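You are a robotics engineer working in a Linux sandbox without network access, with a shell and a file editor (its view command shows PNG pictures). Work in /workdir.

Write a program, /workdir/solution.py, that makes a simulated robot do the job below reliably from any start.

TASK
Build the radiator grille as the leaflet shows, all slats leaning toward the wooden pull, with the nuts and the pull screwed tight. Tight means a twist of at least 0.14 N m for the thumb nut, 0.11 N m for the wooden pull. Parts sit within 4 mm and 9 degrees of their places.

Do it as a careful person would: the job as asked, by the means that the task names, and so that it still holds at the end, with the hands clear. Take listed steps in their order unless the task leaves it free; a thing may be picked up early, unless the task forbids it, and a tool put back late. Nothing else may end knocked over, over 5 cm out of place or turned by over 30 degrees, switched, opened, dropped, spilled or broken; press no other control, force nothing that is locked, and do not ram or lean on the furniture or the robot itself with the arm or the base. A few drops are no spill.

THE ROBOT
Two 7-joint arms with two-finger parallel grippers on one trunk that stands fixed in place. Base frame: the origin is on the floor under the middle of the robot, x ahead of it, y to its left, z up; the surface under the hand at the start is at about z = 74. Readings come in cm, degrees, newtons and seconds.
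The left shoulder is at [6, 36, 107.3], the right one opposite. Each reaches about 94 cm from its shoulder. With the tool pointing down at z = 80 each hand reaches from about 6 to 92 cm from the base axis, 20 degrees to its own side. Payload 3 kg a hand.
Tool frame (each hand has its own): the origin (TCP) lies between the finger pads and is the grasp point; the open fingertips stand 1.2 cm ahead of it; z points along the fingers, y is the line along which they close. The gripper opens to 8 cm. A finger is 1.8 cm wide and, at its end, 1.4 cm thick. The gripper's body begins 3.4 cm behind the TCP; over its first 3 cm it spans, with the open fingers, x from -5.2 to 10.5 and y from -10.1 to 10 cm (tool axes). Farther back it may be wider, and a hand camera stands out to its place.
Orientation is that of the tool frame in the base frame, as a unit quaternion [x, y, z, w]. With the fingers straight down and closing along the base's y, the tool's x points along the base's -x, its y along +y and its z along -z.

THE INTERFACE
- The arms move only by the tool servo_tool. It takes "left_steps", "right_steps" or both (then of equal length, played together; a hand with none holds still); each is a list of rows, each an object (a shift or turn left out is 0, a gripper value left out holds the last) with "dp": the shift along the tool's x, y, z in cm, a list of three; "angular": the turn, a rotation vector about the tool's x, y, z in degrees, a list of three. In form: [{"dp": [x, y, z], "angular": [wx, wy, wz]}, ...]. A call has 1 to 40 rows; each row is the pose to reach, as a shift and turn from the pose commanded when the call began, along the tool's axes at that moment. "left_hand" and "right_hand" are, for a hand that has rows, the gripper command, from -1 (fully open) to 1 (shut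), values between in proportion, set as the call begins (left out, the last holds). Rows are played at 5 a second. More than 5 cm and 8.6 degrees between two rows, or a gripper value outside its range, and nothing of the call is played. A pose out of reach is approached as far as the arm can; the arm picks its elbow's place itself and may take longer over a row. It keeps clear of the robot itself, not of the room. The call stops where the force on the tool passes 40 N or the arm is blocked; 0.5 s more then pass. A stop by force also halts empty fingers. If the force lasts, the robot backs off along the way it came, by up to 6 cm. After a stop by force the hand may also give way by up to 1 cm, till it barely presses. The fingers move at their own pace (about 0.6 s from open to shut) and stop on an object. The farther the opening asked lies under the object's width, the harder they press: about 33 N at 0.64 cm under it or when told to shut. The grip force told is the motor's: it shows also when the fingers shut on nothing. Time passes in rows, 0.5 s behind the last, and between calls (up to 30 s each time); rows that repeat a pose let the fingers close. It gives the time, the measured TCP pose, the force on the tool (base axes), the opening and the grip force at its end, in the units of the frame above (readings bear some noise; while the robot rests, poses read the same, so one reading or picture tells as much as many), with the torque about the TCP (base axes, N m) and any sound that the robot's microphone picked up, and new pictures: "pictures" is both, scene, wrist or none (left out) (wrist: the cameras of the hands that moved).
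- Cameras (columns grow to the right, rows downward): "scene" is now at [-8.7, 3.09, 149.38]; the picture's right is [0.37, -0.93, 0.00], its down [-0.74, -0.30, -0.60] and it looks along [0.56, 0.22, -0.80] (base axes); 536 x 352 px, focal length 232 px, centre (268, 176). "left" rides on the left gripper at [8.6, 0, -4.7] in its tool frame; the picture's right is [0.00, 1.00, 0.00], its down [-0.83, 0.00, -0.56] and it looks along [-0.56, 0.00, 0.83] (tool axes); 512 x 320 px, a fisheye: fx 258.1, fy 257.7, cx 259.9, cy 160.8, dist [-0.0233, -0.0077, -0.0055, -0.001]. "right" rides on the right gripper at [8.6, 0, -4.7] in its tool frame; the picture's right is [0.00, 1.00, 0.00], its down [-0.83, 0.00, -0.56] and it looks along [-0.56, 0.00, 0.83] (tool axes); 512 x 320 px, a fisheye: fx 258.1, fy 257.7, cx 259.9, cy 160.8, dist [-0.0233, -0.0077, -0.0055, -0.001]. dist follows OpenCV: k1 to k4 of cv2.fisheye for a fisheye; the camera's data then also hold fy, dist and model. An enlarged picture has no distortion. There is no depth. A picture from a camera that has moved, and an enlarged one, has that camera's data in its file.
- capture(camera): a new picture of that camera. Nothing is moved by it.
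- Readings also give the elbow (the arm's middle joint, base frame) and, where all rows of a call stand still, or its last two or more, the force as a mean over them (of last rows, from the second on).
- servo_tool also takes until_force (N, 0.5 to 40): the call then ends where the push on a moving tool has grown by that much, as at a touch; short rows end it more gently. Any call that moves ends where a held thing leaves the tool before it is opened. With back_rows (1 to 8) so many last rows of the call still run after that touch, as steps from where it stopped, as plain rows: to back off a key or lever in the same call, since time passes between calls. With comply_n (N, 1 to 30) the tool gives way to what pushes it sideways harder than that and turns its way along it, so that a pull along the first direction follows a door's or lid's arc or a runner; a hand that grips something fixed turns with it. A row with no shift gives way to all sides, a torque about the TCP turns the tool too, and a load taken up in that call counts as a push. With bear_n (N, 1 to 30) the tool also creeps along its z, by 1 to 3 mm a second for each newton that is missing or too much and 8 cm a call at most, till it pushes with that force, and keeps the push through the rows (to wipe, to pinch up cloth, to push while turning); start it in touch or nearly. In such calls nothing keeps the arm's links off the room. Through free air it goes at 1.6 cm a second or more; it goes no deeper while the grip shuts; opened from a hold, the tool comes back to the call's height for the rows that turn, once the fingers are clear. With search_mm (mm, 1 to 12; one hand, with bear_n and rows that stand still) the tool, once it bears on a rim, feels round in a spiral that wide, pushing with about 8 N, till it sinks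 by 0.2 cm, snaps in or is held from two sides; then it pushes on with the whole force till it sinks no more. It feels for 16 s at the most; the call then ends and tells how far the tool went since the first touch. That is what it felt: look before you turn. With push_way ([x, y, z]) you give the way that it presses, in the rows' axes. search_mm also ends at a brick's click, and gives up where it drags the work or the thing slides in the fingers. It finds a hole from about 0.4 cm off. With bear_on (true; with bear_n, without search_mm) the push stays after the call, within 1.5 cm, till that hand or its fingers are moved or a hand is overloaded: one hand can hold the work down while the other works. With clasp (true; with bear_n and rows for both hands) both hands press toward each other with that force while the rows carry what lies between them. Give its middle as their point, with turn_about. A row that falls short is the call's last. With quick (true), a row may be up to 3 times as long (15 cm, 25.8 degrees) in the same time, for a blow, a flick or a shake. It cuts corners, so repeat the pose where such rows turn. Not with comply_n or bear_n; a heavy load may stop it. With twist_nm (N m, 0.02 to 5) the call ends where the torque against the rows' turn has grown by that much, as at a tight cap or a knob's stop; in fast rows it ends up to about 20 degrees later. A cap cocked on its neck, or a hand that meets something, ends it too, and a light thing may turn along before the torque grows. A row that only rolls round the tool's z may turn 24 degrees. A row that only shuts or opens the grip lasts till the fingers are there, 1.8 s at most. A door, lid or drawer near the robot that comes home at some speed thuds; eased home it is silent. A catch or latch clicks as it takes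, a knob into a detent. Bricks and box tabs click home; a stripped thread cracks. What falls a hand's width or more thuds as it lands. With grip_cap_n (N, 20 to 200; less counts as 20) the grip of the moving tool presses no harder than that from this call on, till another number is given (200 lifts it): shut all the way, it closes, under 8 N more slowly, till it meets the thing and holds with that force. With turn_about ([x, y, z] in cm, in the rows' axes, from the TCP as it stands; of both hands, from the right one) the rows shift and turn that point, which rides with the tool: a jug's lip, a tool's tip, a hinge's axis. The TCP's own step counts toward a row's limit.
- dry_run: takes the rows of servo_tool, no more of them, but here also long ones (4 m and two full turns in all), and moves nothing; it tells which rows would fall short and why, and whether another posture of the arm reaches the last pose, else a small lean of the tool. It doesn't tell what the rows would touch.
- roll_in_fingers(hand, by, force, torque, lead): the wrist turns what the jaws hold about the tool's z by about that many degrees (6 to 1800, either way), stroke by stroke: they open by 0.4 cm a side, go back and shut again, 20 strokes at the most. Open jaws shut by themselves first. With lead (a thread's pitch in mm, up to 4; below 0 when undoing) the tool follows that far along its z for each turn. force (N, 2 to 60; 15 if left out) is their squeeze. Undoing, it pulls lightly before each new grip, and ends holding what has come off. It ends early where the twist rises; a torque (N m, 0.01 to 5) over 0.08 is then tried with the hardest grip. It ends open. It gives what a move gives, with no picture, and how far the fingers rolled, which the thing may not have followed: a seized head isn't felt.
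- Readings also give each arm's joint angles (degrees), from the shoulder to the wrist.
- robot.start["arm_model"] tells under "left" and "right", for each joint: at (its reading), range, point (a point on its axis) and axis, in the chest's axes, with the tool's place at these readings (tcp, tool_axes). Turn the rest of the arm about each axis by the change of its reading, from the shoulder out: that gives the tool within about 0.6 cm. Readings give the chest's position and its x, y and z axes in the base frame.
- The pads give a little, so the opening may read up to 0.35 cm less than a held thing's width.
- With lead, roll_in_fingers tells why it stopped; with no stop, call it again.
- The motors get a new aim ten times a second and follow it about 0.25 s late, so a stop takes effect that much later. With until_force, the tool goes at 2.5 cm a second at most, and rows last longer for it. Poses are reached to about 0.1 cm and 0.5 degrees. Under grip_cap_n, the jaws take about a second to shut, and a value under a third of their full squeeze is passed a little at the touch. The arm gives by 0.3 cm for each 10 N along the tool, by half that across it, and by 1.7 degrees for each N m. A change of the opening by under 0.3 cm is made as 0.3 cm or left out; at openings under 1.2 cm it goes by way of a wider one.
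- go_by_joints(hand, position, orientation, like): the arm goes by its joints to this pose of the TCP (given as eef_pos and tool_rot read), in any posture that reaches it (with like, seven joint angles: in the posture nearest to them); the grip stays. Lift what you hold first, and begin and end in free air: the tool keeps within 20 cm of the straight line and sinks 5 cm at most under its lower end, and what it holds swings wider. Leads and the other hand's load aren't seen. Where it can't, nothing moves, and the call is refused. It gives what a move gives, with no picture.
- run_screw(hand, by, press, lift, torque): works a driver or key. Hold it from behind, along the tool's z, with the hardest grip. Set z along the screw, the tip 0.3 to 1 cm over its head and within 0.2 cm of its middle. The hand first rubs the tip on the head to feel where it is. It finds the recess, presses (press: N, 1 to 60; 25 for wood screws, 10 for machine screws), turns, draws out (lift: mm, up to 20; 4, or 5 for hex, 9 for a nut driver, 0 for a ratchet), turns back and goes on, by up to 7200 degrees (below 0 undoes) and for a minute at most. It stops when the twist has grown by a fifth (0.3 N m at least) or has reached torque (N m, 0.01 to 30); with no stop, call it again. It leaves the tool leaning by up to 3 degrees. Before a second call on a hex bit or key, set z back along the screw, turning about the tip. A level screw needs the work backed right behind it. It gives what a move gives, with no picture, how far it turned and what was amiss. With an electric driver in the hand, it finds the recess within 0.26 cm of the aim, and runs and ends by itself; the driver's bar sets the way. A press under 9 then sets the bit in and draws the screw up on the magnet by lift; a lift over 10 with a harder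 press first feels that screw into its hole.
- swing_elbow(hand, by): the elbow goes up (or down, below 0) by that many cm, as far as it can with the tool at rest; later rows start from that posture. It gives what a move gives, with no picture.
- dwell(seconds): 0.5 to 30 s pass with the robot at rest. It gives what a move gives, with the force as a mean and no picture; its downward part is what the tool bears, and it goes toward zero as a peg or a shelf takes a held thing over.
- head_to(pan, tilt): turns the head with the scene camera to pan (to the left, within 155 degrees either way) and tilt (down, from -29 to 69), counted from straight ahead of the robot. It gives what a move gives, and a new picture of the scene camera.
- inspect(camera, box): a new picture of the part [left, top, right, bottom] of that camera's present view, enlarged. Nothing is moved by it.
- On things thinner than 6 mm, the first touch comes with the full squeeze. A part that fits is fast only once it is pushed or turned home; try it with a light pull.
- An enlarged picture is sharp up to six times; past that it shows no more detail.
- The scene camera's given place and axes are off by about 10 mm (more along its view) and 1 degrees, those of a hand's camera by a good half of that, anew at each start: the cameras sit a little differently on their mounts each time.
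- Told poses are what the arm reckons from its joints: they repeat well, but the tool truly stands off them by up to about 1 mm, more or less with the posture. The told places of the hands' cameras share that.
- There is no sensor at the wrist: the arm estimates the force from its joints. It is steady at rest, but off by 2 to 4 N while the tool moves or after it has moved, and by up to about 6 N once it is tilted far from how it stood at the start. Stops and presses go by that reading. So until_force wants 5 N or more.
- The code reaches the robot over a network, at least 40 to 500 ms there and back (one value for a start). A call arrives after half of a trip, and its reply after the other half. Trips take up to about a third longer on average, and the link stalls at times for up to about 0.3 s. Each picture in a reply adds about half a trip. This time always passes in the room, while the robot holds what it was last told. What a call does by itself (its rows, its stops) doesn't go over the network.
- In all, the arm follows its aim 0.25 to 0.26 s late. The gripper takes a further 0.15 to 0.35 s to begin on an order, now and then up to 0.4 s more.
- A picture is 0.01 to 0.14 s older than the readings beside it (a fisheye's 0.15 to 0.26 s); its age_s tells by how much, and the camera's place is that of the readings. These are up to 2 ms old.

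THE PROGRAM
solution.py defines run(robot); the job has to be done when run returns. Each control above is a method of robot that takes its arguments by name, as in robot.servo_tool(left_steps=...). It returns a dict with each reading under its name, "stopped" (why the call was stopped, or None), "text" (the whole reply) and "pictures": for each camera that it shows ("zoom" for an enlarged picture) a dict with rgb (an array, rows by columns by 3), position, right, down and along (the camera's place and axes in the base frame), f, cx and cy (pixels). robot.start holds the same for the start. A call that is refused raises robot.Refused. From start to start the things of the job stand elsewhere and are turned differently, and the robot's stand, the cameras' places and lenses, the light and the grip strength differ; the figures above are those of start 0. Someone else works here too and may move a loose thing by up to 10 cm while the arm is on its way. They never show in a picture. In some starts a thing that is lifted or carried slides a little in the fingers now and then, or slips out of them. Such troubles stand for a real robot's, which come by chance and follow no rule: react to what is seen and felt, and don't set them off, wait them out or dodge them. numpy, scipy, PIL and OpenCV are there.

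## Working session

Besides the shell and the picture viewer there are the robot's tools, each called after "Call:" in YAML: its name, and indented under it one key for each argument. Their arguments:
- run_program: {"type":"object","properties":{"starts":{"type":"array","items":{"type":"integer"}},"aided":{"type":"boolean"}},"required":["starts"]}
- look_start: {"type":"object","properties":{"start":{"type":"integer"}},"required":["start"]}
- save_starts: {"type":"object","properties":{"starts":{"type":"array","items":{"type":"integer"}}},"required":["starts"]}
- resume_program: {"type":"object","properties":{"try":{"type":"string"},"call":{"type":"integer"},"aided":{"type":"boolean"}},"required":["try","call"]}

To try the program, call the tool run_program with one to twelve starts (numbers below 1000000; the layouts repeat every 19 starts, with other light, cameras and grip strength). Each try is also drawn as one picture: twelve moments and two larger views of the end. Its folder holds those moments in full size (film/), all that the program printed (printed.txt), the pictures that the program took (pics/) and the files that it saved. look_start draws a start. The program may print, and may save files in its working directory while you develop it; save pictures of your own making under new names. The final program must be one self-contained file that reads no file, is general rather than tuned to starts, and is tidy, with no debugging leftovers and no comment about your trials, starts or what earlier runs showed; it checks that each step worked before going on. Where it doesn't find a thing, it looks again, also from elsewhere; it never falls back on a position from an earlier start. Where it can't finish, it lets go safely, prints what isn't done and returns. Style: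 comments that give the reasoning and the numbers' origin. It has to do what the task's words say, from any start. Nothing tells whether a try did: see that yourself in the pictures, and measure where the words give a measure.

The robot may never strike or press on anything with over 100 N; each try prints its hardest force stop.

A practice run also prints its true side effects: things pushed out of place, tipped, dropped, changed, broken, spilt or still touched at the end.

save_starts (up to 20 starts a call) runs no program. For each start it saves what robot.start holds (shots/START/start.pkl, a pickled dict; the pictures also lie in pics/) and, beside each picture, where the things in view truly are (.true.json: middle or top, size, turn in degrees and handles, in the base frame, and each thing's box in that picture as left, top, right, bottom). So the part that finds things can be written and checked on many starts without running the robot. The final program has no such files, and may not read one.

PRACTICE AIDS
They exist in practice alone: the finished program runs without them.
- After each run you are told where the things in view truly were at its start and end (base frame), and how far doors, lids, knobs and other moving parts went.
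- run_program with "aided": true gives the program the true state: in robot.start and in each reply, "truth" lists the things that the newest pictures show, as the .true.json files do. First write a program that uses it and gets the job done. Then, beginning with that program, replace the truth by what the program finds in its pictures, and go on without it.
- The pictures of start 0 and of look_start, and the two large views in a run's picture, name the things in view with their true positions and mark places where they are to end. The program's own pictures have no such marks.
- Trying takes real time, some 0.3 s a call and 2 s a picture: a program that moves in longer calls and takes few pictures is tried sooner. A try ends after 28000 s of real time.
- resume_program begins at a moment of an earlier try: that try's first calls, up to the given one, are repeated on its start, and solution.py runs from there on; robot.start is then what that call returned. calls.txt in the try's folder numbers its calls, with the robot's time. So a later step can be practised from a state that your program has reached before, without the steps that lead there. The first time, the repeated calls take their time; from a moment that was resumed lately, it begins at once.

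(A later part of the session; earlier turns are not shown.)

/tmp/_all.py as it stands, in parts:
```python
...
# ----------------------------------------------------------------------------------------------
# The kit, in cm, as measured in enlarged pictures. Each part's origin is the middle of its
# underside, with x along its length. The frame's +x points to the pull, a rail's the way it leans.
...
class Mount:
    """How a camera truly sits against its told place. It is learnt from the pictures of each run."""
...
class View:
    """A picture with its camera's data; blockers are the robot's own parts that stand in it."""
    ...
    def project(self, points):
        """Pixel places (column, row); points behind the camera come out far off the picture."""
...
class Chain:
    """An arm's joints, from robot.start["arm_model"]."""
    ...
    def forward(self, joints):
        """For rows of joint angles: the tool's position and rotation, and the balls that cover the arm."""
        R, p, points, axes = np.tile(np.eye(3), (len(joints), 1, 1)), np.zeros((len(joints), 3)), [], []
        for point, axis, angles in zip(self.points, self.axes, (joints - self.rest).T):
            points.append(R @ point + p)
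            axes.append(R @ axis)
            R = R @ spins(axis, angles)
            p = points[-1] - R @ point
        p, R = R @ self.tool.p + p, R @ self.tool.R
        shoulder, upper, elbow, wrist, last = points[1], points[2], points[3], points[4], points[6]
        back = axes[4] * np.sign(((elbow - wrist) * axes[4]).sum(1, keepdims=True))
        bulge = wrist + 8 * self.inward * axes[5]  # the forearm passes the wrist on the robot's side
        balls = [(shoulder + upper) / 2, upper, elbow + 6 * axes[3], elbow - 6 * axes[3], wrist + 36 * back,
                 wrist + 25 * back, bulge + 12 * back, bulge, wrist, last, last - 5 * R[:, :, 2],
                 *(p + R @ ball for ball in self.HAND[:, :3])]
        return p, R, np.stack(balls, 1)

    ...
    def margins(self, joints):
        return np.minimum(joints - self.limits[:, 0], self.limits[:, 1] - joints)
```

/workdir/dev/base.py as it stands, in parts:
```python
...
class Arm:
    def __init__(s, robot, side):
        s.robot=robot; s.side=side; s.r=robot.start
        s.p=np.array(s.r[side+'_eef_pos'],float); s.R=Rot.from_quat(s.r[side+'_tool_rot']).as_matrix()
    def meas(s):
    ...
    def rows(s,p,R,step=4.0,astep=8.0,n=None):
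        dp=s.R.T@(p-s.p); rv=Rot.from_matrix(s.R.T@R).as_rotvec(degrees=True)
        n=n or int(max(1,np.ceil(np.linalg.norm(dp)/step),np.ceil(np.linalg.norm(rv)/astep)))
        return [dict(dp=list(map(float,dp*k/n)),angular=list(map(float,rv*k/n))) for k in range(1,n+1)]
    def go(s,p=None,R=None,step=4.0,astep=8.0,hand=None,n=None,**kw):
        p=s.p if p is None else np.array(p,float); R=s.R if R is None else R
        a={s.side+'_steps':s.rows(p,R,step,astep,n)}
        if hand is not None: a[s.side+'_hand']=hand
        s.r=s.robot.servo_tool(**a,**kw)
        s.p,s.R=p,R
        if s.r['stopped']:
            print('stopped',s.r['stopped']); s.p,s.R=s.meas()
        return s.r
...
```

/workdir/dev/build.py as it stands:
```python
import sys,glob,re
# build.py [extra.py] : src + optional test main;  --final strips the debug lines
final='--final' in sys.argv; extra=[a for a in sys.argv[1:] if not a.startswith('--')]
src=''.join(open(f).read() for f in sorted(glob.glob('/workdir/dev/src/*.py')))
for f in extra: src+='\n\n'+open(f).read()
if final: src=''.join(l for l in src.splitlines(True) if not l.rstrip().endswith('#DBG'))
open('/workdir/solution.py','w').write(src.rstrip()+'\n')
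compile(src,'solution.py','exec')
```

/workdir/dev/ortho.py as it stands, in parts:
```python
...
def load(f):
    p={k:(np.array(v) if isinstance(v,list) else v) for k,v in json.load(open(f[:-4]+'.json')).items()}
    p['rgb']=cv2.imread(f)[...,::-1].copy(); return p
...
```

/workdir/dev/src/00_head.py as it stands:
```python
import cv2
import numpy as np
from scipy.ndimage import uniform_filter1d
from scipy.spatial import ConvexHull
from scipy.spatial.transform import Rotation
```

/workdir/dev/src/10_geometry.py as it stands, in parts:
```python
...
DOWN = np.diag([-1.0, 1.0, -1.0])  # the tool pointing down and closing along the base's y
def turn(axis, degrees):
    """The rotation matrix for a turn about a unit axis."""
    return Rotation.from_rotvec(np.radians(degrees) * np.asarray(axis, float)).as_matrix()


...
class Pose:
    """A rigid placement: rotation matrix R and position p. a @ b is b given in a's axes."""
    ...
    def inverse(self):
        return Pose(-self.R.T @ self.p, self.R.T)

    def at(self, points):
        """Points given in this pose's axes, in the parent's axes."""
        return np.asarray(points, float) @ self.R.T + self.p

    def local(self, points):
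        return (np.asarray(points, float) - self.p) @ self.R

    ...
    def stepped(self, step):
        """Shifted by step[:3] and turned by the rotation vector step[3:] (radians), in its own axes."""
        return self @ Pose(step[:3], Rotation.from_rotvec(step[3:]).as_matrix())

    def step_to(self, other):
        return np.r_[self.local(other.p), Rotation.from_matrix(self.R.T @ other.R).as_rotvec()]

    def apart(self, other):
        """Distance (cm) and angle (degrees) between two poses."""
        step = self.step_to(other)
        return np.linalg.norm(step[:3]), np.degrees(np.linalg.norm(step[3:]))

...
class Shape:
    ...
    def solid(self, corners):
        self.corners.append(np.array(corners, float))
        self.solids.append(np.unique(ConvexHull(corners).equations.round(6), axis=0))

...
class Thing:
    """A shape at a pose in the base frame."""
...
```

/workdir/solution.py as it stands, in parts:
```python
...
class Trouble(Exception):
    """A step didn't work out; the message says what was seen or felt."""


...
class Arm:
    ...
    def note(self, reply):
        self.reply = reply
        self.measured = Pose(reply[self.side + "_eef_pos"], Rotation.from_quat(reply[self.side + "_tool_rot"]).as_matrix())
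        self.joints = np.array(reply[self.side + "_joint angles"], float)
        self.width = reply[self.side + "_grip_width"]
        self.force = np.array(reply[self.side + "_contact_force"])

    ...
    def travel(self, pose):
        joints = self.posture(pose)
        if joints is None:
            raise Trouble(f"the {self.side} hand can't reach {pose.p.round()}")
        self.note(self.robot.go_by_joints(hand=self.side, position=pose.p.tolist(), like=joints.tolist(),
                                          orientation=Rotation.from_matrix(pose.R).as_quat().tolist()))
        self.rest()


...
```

View /workdir/out/a.png

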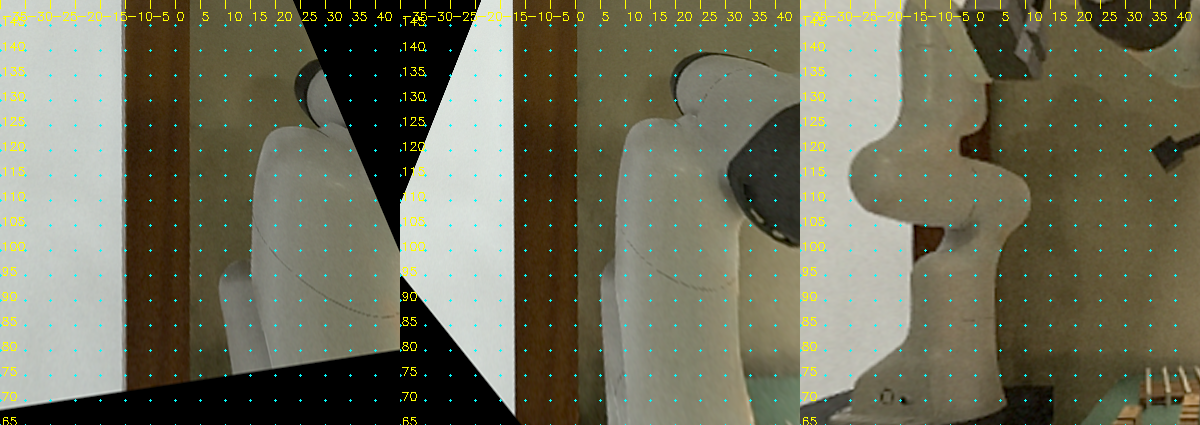

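```bash
cd /workdir; python3 - <<'E'
import re
s=open('dev/src/10_geometry.py').read()
s=s.replace('''    def step_to(self, other):''','''    def moved(self, x=0.0, y=0.0, z=0.0):
        """Shifted along its own axes."""
        return self @ Pose((x, y, z))

    def turned(self, axis, degrees):
        """Turned about one of its own axes."""
        return self @ Pose(R=turn(axis, degrees))

    def step_to(self, other):''')
s=s.rstrip()+'''


class Balls:
    """Spheres that stand for a part of the robot."""

    def __init__(self, centres, radii):
        self.centres, self.radii = np.array(centres, float), np.array(radii, float)

    def hides(self, points, eye):
        rays, towards = points - eye, self.centres - eye
        along = (rays @ towards.T / (rays ** 2).sum(1)[:, None]).clip(0, 1)
        return (np.linalg.norm(along[..., None] * rays[:, None] - towards, axis=2) < self.radii).any(1)

    def gaps(self, centres, radii):
        """The distance from each of the given spheres to the nearest of these."""
        return (np.linalg.norm(centres[..., None, :] - self.centres, axis=-1) - self.radii).min(-1) - radii


def box_distance(points, low, high):
    """Distance from points to a box along the axes; inside it, minus the depth."""
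    beyond = np.maximum(low - points, points - high)
    return np.linalg.norm(beyond.clip(0), axis=-1) + beyond.max(-1).clip(None, 0)
'''
open('dev/src/10_geometry.py','w').write(s)
E
cat > dev/src/35_body.py <<'E'


# ----------------------------------------------------------------------------------------------
# Moving the arms and taking pictures
# ----------------------------------------------------------------------------------------------

class Trouble(Exception):
    """A step didn't work out; the message says what was seen or felt."""


TIP = 1.2          # the fingertips stand this far ahead of the TCP
PALM = 3.4         # the gripper's body begins this far behind it
CARRY = 88.0       # at this height of the TCP, hand and load pass well over everything on the bench
BENCH_TOP = 81.0   # nothing of the kit stands higher
# The head, and the columns that carry the arms.
TRUNK = Balls([(-14, 0, 150), (-14, 0, 125), *((6, y, z) for y in (-36, 36) for z in (80, 94, 107))],
              [17, 15, 9, 9, 9, 9, 9, 9])


class Room:
    """What stands round the bench. Till the bench's edges have been seen, the room is taken to be tight."""

    def __init__(self):
        self.left, self.front = 59.0, 25.0
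        self.leaflets = []  # each as (pose, low corner, high corner) of a box

    def gaps(self, centres, radii):
        # A wall runs along the bench's left edge; short of the bench, a window frame stands 9 cm out of it.
        x, y = centres[..., 0], centres[..., 1]
        gaps = np.minimum(self.left - y, np.hypot((x - self.front + 15).clip(0), (self.left - 9 - y).clip(0)))
        for pose, low, high in self.leaflets:
            gaps = np.minimum(gaps, box_distance(pose.local(centres), low, high))
        return gaps - radii


def finger_shape(opening):
    shape = Shape()
    for side in (-1, 1):
        sections = ((TIP + 0.05, -0.05, 1.5), (-0.9, -0.05, 1.9), (-PALM, 0.6, 2.9))
        shape.solid([(x, side * (opening / 2 + y), z) for z, *ys in sections for y in ys for x in (-1.05, 1.05)])
    return shape


class Arm:
    def __init__(self, body, side):
        self.body, self.side = body, side
        self.sign = 1 if side == "left" else -1
        self.chain = Chain(body.robot.start, side)
        self.mount = Mount(0.7, 0.7)  # the description gives a good half of 10 mm and 1 degree
        self.note(body.robot.start)
        self.aim = self.pose          # the pose last commanded, from which servo rows count
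        self.told_camera = self.pose.inverse() @ View(body.robot.start["pictures"][side], self.mount).told
        self.load, self.hold = None, Pose()  # the thing in the fingers, and its pose in the tool's axes

    def note(self, reply):
        readings = {key[len(self.side) + 1:]: value for key, value in reply.items() if key.startswith(self.side)}
        self.pose = Pose(readings["eef_pos"], Rotation.from_quat(readings["tool_rot"]).as_matrix())
        self.joints = np.array(readings["joint angles"], float)
        self.opening, self.force = readings["grip_width"], np.array(readings["contact_force"])

    @property
    def other(self):
        return self.body.right if self is self.body.left else self.body.left

    def balls(self):
        return Balls(self.chain.forward(self.joints[None])[2][0], Chain.RADII)

    def gaps(self, joints, travelling=False):
        """For rows of joint angles, the least distance from the arm and its load to anything else."""
        p, R, centres = self.chain.forward(joints)
        radii, hand = Chain.RADII, len(Chain.RADII) - len(Chain.HAND)
        if self.load is not None:
            ends = np.vstack(self.load.shape.corners)
            line = self.hold.at(np.linspace(ends.min(0), ends.max(0), 5))
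            centres = np.concatenate([centres, p[:, None] + line @ R.transpose(0, 2, 1)], 1)
            radii = np.r_[radii, [1.5] * len(line)]
        gaps = np.minimum(self.body.room.gaps(centres, radii), self.other.balls().gaps(centres, radii))
        gaps[:, 2:] = np.minimum(gaps[:, 2:], TRUNK.gaps(centres[:, 2:], radii[2:]))
        # Down at the work, the hand's own way is checked part by part (Bench.clearance).
        high = slice(None if travelling else hand)
        gaps[:, high] = np.minimum(gaps[:, high], (centres[..., 2] - radii - BENCH_TOP)[:, high])
        return gaps[:, high].min(1) if travelling else np.minimum(gaps[:, high].min(1), gaps[:, hand:].min(1) + 3)

    def plan(self, poses, start=None):
        """The best posture for the first of some poses that the tool is to pass on straight lines, and its cost."""
        later, later_costs = None, None
        for pose in reversed(poses):
            joints = self.chain.postures(pose)
            if not len(joints):
                return None, np.inf
            # Near a joint's end the servo swings the elbow about on its own, so ends are shunned;
            # an upright elbow and a plain wrist keep the arm out of the cameras' way.
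            gaps = self.gaps(joints)
            costs = (((20 - self.chain.margins(joints)).clip(0) / 8) ** 2).sum(1) + ((6 - gaps).clip(0) / 2) ** 2
            costs += (joints[:, 2] / 60) ** 2 + (joints[:, 4] / 90) ** 2 + np.where(gaps < 0.5, np.inf, 0)
            if later is not None:
                costs += (later_costs + ((joints[:, None] - later) ** 2).sum(2) / 40 ** 2).min(1)
            later, later_costs = joints, costs
        costs = costs / len(poses) + (0 if start is None else np.linalg.norm(joints - start, axis=1) / 150)
        return joints[costs.argmin()], costs.min()

    def route(self, goal):
        """The postures to pass on the way to the goal posture: go_by_joints turns all joints evenly."""
        def leg_gaps(a, b):
            path = a[:, None] + np.linspace(0, 1, 16)[:, None] * (b - a)[:, None]
            gaps = self.gaps(path.reshape(-1, 7), travelling=True).reshape(len(path), -1)
            # go_by_joints itself wants the tool within 20 cm of the straight line and sinking 5 cm at most.
            p = self.chain.forward(path.reshape(-1, 7))[0].reshape(len(path), -1, 3)
            swing = np.linalg.norm(p - np.linspace(p[:, 0], p[:, -1], 16, axis=1), axis=2).max(1)
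            sink = np.minimum(p[:, 0, 2], p[:, -1, 2]) - p[:, :, 2].min(1)
            return np.where((swing < 17) & (sink < 4), gaps.min(1), -np.inf)

        start, goal = self.joints[None], goal[None]
        wanted = min(2.0, self.gaps(np.vstack([start, goal]), travelling=True).min() - 0.3)
        if leg_gaps(start, goal)[0] >= wanted:
            return [goal[0]]
        random = np.random.default_rng(0)
        for scatter in (10, 20, 35):
            vias = start + (goal - start) * random.uniform(0.2, 0.8, (150, 1)) + random.normal(0, scatter, (150, 7))
            vias = vias[self.chain.margins(vias).min(1) > 5]
            vias = vias[np.minimum(leg_gaps(np.repeat(start, len(vias), 0), vias), leg_gaps(vias, goal)) >= wanted]
            if len(vias):
                lengths = np.linalg.norm(vias - start, axis=1) + np.linalg.norm(vias - goal, axis=1)
                return [vias[lengths.argmin()], goal[0]]
        raise Trouble(f"the {self.side} arm finds no free way")

    def travel(self, pose, *then):
        """Goes by the joints to a pose in free air, in a posture that also suits the poses that follow."""
        goal, cost = self.plan([pose, *then], self.joints)
        if cost == np.inf:
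            raise Trouble(f"the {self.side} hand can't reach {pose.p.round()}")
        postures = self.route(goal)
        p, R, _ = self.chain.forward(np.array(postures))
        log(self.side, "travel", pose.p, "cost", cost, np.array(postures).round())  #DBG
        for joints, stop in zip(postures, [*map(Pose, p[:-1], R[:-1]), pose]):
            reply = self.body.call("go_by_joints", hand=self.side, position=stop.p.tolist(), like=joints.tolist(),
                                   orientation=Rotation.from_matrix(stop.R).as_quat().tolist())
            self.aim = self.pose if reply["stopped"] else stop
            if reply["stopped"]:
                raise Trouble(reply["stopped"])

    def servo(self, poses, opening=None, **options):
        """Plays poses as servo rows. Returns why the call was stopped, or None."""
        steps = [self.aim.step_to(pose) for pose in poses]
        options[self.side + "_steps"] = [{"dp": s[:3].tolist(), "angular": np.degrees(s[3:]).tolist()} for s in steps]
        if opening is not None:
            options[self.side + "_hand"] = float(1 - opening / 4)
        reply = self.body.call("servo_tool", **options)
        fell_short = "approached as far" in reply["text"]
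        self.aim = self.pose if reply["stopped"] or fell_short else poses[-1]
        return reply["stopped"] or ("out of reach" if fell_short else None)

    def line(self, goal, pace):
        """Rows along a straight line that start and end gently, with at most pace cm or 6 degrees between two."""
        distance, angle = self.aim.apart(goal)
        count = int(np.clip(np.ceil(np.pi / 2 * max(distance / pace, angle / 6)), 2, 38))
        step = self.aim.step_to(goal)
        return [self.aim.stepped(step * (1 - np.cos(np.pi * (k + 1) / count)) / 2) for k in range(count)]

    def slide(self, goal, pace=3.0, **options):
        """A straight move through what should be free air."""
        stopped = self.servo(self.line(goal, pace), **options)
        if stopped:
            raise Trouble(stopped)

    def feel(self, goal, force, pace=0.4):
        """A slow straight move that ends at a touch. Returns how many cm short of the goal it ended."""
        self.servo(self.line(goal, pace), until_force=force)
        return self.pose.apart(goal)[0]

    def set_opening(self, opening):
        self.servo([self.aim], opening)

    def rise(self):
        """Straight up to where the arm may travel."""
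        if self.aim.p[2] < CARRY - 0.5:
            self.slide(Pose([*self.aim.p[:2], CARRY], self.aim.R))

    def park(self):
        """High up before its own shoulder, the arm is out of the way of the other arm and the head's camera."""
        home = Pose((48, 36 * self.sign, 124), DOWN)
        if self.aim.apart(home)[0] > 1:
            self.rise()
            self.travel(home)

    def camera(self, pose):
        return pose @ self.told_camera @ self.mount.pose

    def look(self, points=None):
        """A picture from the hand's camera; with points, enlarged round them."""
        self.body.settle()
        fingers = Thing("fingers", finger_shape(self.opening), self.pose)
        return self.body.picture(self.side, self.mount, [fingers, self.other.balls()], points)


class Body:
    """The robot as a whole. Every reply brings both arms' readings up to date."""

    def __init__(self, robot):
        self.robot, self.room = robot, Room()
        self.arms = self.left, self.right = Arm(self, "left"), Arm(self, "right")
        self.mount = Mount(1.2, 1.2)  # the head's camera is off by about 10 mm and 1 degree
        self.whole = {name: View(picture, Mount(0, 0)) for name, picture in robot.start["pictures"].items()}
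        self.still = True

    def call(self, name, **arguments):
        try:
            reply = getattr(self.robot, name)(**arguments)
        except self.robot.Refused as refusal:
            raise Trouble(f"{name} was refused: {refusal}") from None
        for arm in self.arms:
            arm.note(reply)
            if "commanded pose is now the measured" in reply["text"]:
                arm.aim = arm.pose
            if arm.load is not None:
                arm.load.pose = arm.pose @ arm.hold
        self.still = name == "dwell"
        notes = [l for l in reply["text"].splitlines() if not l.startswith(("left_", "right_", "clock", "chest", "head", "stops so"))]  #DBG
        if notes: log("   [%s %.0fs]" % (name, reply["clock"]), " | ".join(notes))  #DBG
        return reply

    def settle(self):
        """A move returns while the arm still creeps by half a millimetre, and pictures are a quarter second old."""
        if not self.still:
            self.call("dwell", seconds=0.5)

    def picture(self, camera, mount, blockers, points):
        if points is None:
            return View(self.robot.capture(camera=camera)["pictures"][camera], mount, blockers)
        whole = self.whole[camera]
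        if camera != "scene":
            arm = getattr(self, camera)
            whole.told = arm.pose @ arm.told_camera
        whole.mount = mount
        size = np.array(whole.rgb.shape[1::-1])
        pixels = whole.project(np.asarray(points, float)).clip(0, size)
        half = np.maximum(np.ptp(pixels, axis=0) / 2 + 2, size / 12)  # sharp up to six times
        middle = (pixels.min(0) + pixels.max(0)) / 2
        box = np.r_[(middle - half).clip(0, size), (middle + half).clip(0, size)].round().astype(int)
        return View(self.robot.inspect(camera=camera, box=box.tolist())["pictures"]["zoom"], mount, blockers)

    def aim_head(self, pan, tilt):
        self.whole["scene"] = View(self.call("head_to", pan=pan, tilt=tilt)["pictures"]["scene"], self.mount)

    def look(self, points):
        """An enlarged picture of some points from the head's camera."""
        self.settle()
        return self.picture("scene", self.mount, [arm.balls() for arm in self.arms], points)
E
cat >> dev/src/00_head.py <<'E'
import pickle  #DBG
np.set_printoptions(precision=2, suppress=True, linewidth=170)  #DBG
def log(*a): print(*[round(float(x), 2) if isinstance(x, (float, np.floating)) else x for x in a])  #DBG
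E
cat > dev/t3.py <<'E'
def run(robot):
    B=Body(robot)
    log('start gaps',[a.gaps(a.joints[None],True) for a in B.arms])
    for a in (B.right,B.left): a.park()
    B.aim_head(14,50)
    V=[]
    for xs in ((16,56),(52,94)):
        for ys in ((-40,21),(17,80)):
            V.append(B.look([(x,y,z) for x in xs for y in ys for z in (74,77)]))
    pickle.dump({'tiles':[(v.rgb.astype(np.uint8),v.told.p,v.told.R,v.focal,v.centre) for v in [B.whole['scene'],*V]],'q':[a.joints for a in B.arms]},open('survey.pkl','wb'))
E
python3 dev/build.py dev/t3.py
cat > /tmp/a.py <<'E'
import sys,time; sys.path.insert(0,'/workdir/dev')
from lib import *
class Rb: pass
for s in range(19):
    r=Rb(); r.start=pickle.load(open(f'/workdir/shots/{s}/start.pkl','rb'))
    B=Body(r); out=[]
    for a in (B.right,B.left):
        g0=a.gaps(a.joints[None],True)
        q,c=a.plan([Pose((48,36*a.sign,124),DOWN)],a.joints)
        try: n=len(a.route(q))
        except Trouble as e: n=e
        a.joints=q
        out+= [a.pose.p,g0,round(c,1),n]
    print(s,*out,q.round())
E
python3 /tmp/a.py
```

```text
0 [ 40.8    4.48 105.3 ] [11.508] 0.5 1 [ 47.51  45.73 100.05] [1.773] 0.4 1 [-22. -26.  17. 119.   7.  86.  -7.]
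1 [ 62.21 -13.29 101.89] [17.962] 0.4 1 [ 51.36  35.2  105.24] [1.518] 0.4 1 [-22. -26.  17. 119.   7.  86.  -7.]
2 [ 48.44   2.75 102.16] [13.135] 0.5 1 [ 46.74  47.9  103.26] [-0.457] 0.4 1 [-22. -26.  17. 119.   7.  86.  -7.]
3 [ 58.22 -17.4   99.56] [16.56] 0.3 1 [57.21 28.61 98.45] [4.415] 0.5 1 [-22. -26.  17. 119.   7.  86.  -7.]
4 [ 51.24 -13.41  98.03] [14.638] 0.4 1 [ 47.16  33.5  101.79] [2.242] 0.4 1 [-22. -26.  17. 119.   7.  86.  -7.]
5 [ 49.85 -12.3  106.64] [13.008] 0.3 1 [57.43 36.27 98.83] [2.632] 0.5 2 [-22. -26.  17. 119.   7.  86.  -7.]
6 [55.02 -8.65 98.91] [15.88] 0.4 1 [ 48.58  32.03 105.6 ] [1.802] 0.4 1 [-22. -26.  17. 119.   7.  86.  -7.]
7 [ 48.59   0.42 104.1 ] [13.023] 0.4 1 [ 44.46  47.38 101.33] [0.123] 0.4 1 [-22. -26.  17. 119.   7.  86.  -7.]
8 [ 58.8  -15.18 107.57] [16.439] 0.3 1 [ 46.9   32.7  105.66] [2.432] 0.4 1 [-22. -26.  17. 119.   7.  86.  -7.]
9 [68.31  0.03 98.5 ] [15.449] 0.6 1 [38.9  37.06 99.4 ] [3.333] 0.5 1 [-22. -26.  17. 119.   7.  86.  -7.]
10 [ 64.06 -15.16 105.26] [17.974] 0.3 1 [ 61.44  28.36 104.5 ] [5.121] 0.4 1 [-22. -26.  17. 119.   7.  86.  -7.]
11 [ 50.22 -19.83  99.15] [13.926] 0.3 1 [ 60.96  31.22 101.1 ] [4.99] 0.5 1 [-22. -26.  17. 119.   7.  86.  -7.]
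12 [ 48.03  -6.73 103.27] [13.017] 0.4 1 [ 54.08  31.13 107.72] [2.275] 0.4 1 [-22. -26.  17. 119.   7.  86.  -7.]
13 [ 47.94  -7.68 100.66] [13.209] 0.4 1 [ 51.13  34.29 107.9 ] [1.637] 0.4 1 [-22. -26.  17. 119.   7.  86.  -7.]
14 [ 48.33  -3.73 100.73] [13.261] 0.4 1 [54.32 37.36 99.07] [1.446] 0.5 1 [-22. -26.  17. 119.   7.  86.  -7.]
15 [ 60.79   1.37 100.18] [17.12] 0.5 1 [ 35.75  38.88 108.48] [2.652] 0.4 1 [-22. -26.  17. 119.   7.  86.  -7.]
16 [ 40.52  -6.57 108.18] [12.254] 0.4 1 [ 53.84  32.12 104.72] [2.221] 0.4 1 [-22. -26.  17. 119.   7.  86.  -7.]
17 [ 56.8   -0.94 108.43] [15.711] 0.4 1 [ 50.13  40.53 101.  ] [1.754] 0.4 1 [-22. -26.  17. 119.   7.  86.  -7.]
18 [ 51.23 -16.76 105.52] [13.339] 0.3 1 [ 59.64  32.14 102.54] [3.646] 0.4 2 [-22. -26.  17. 119.   7.  86.  -7.]
```

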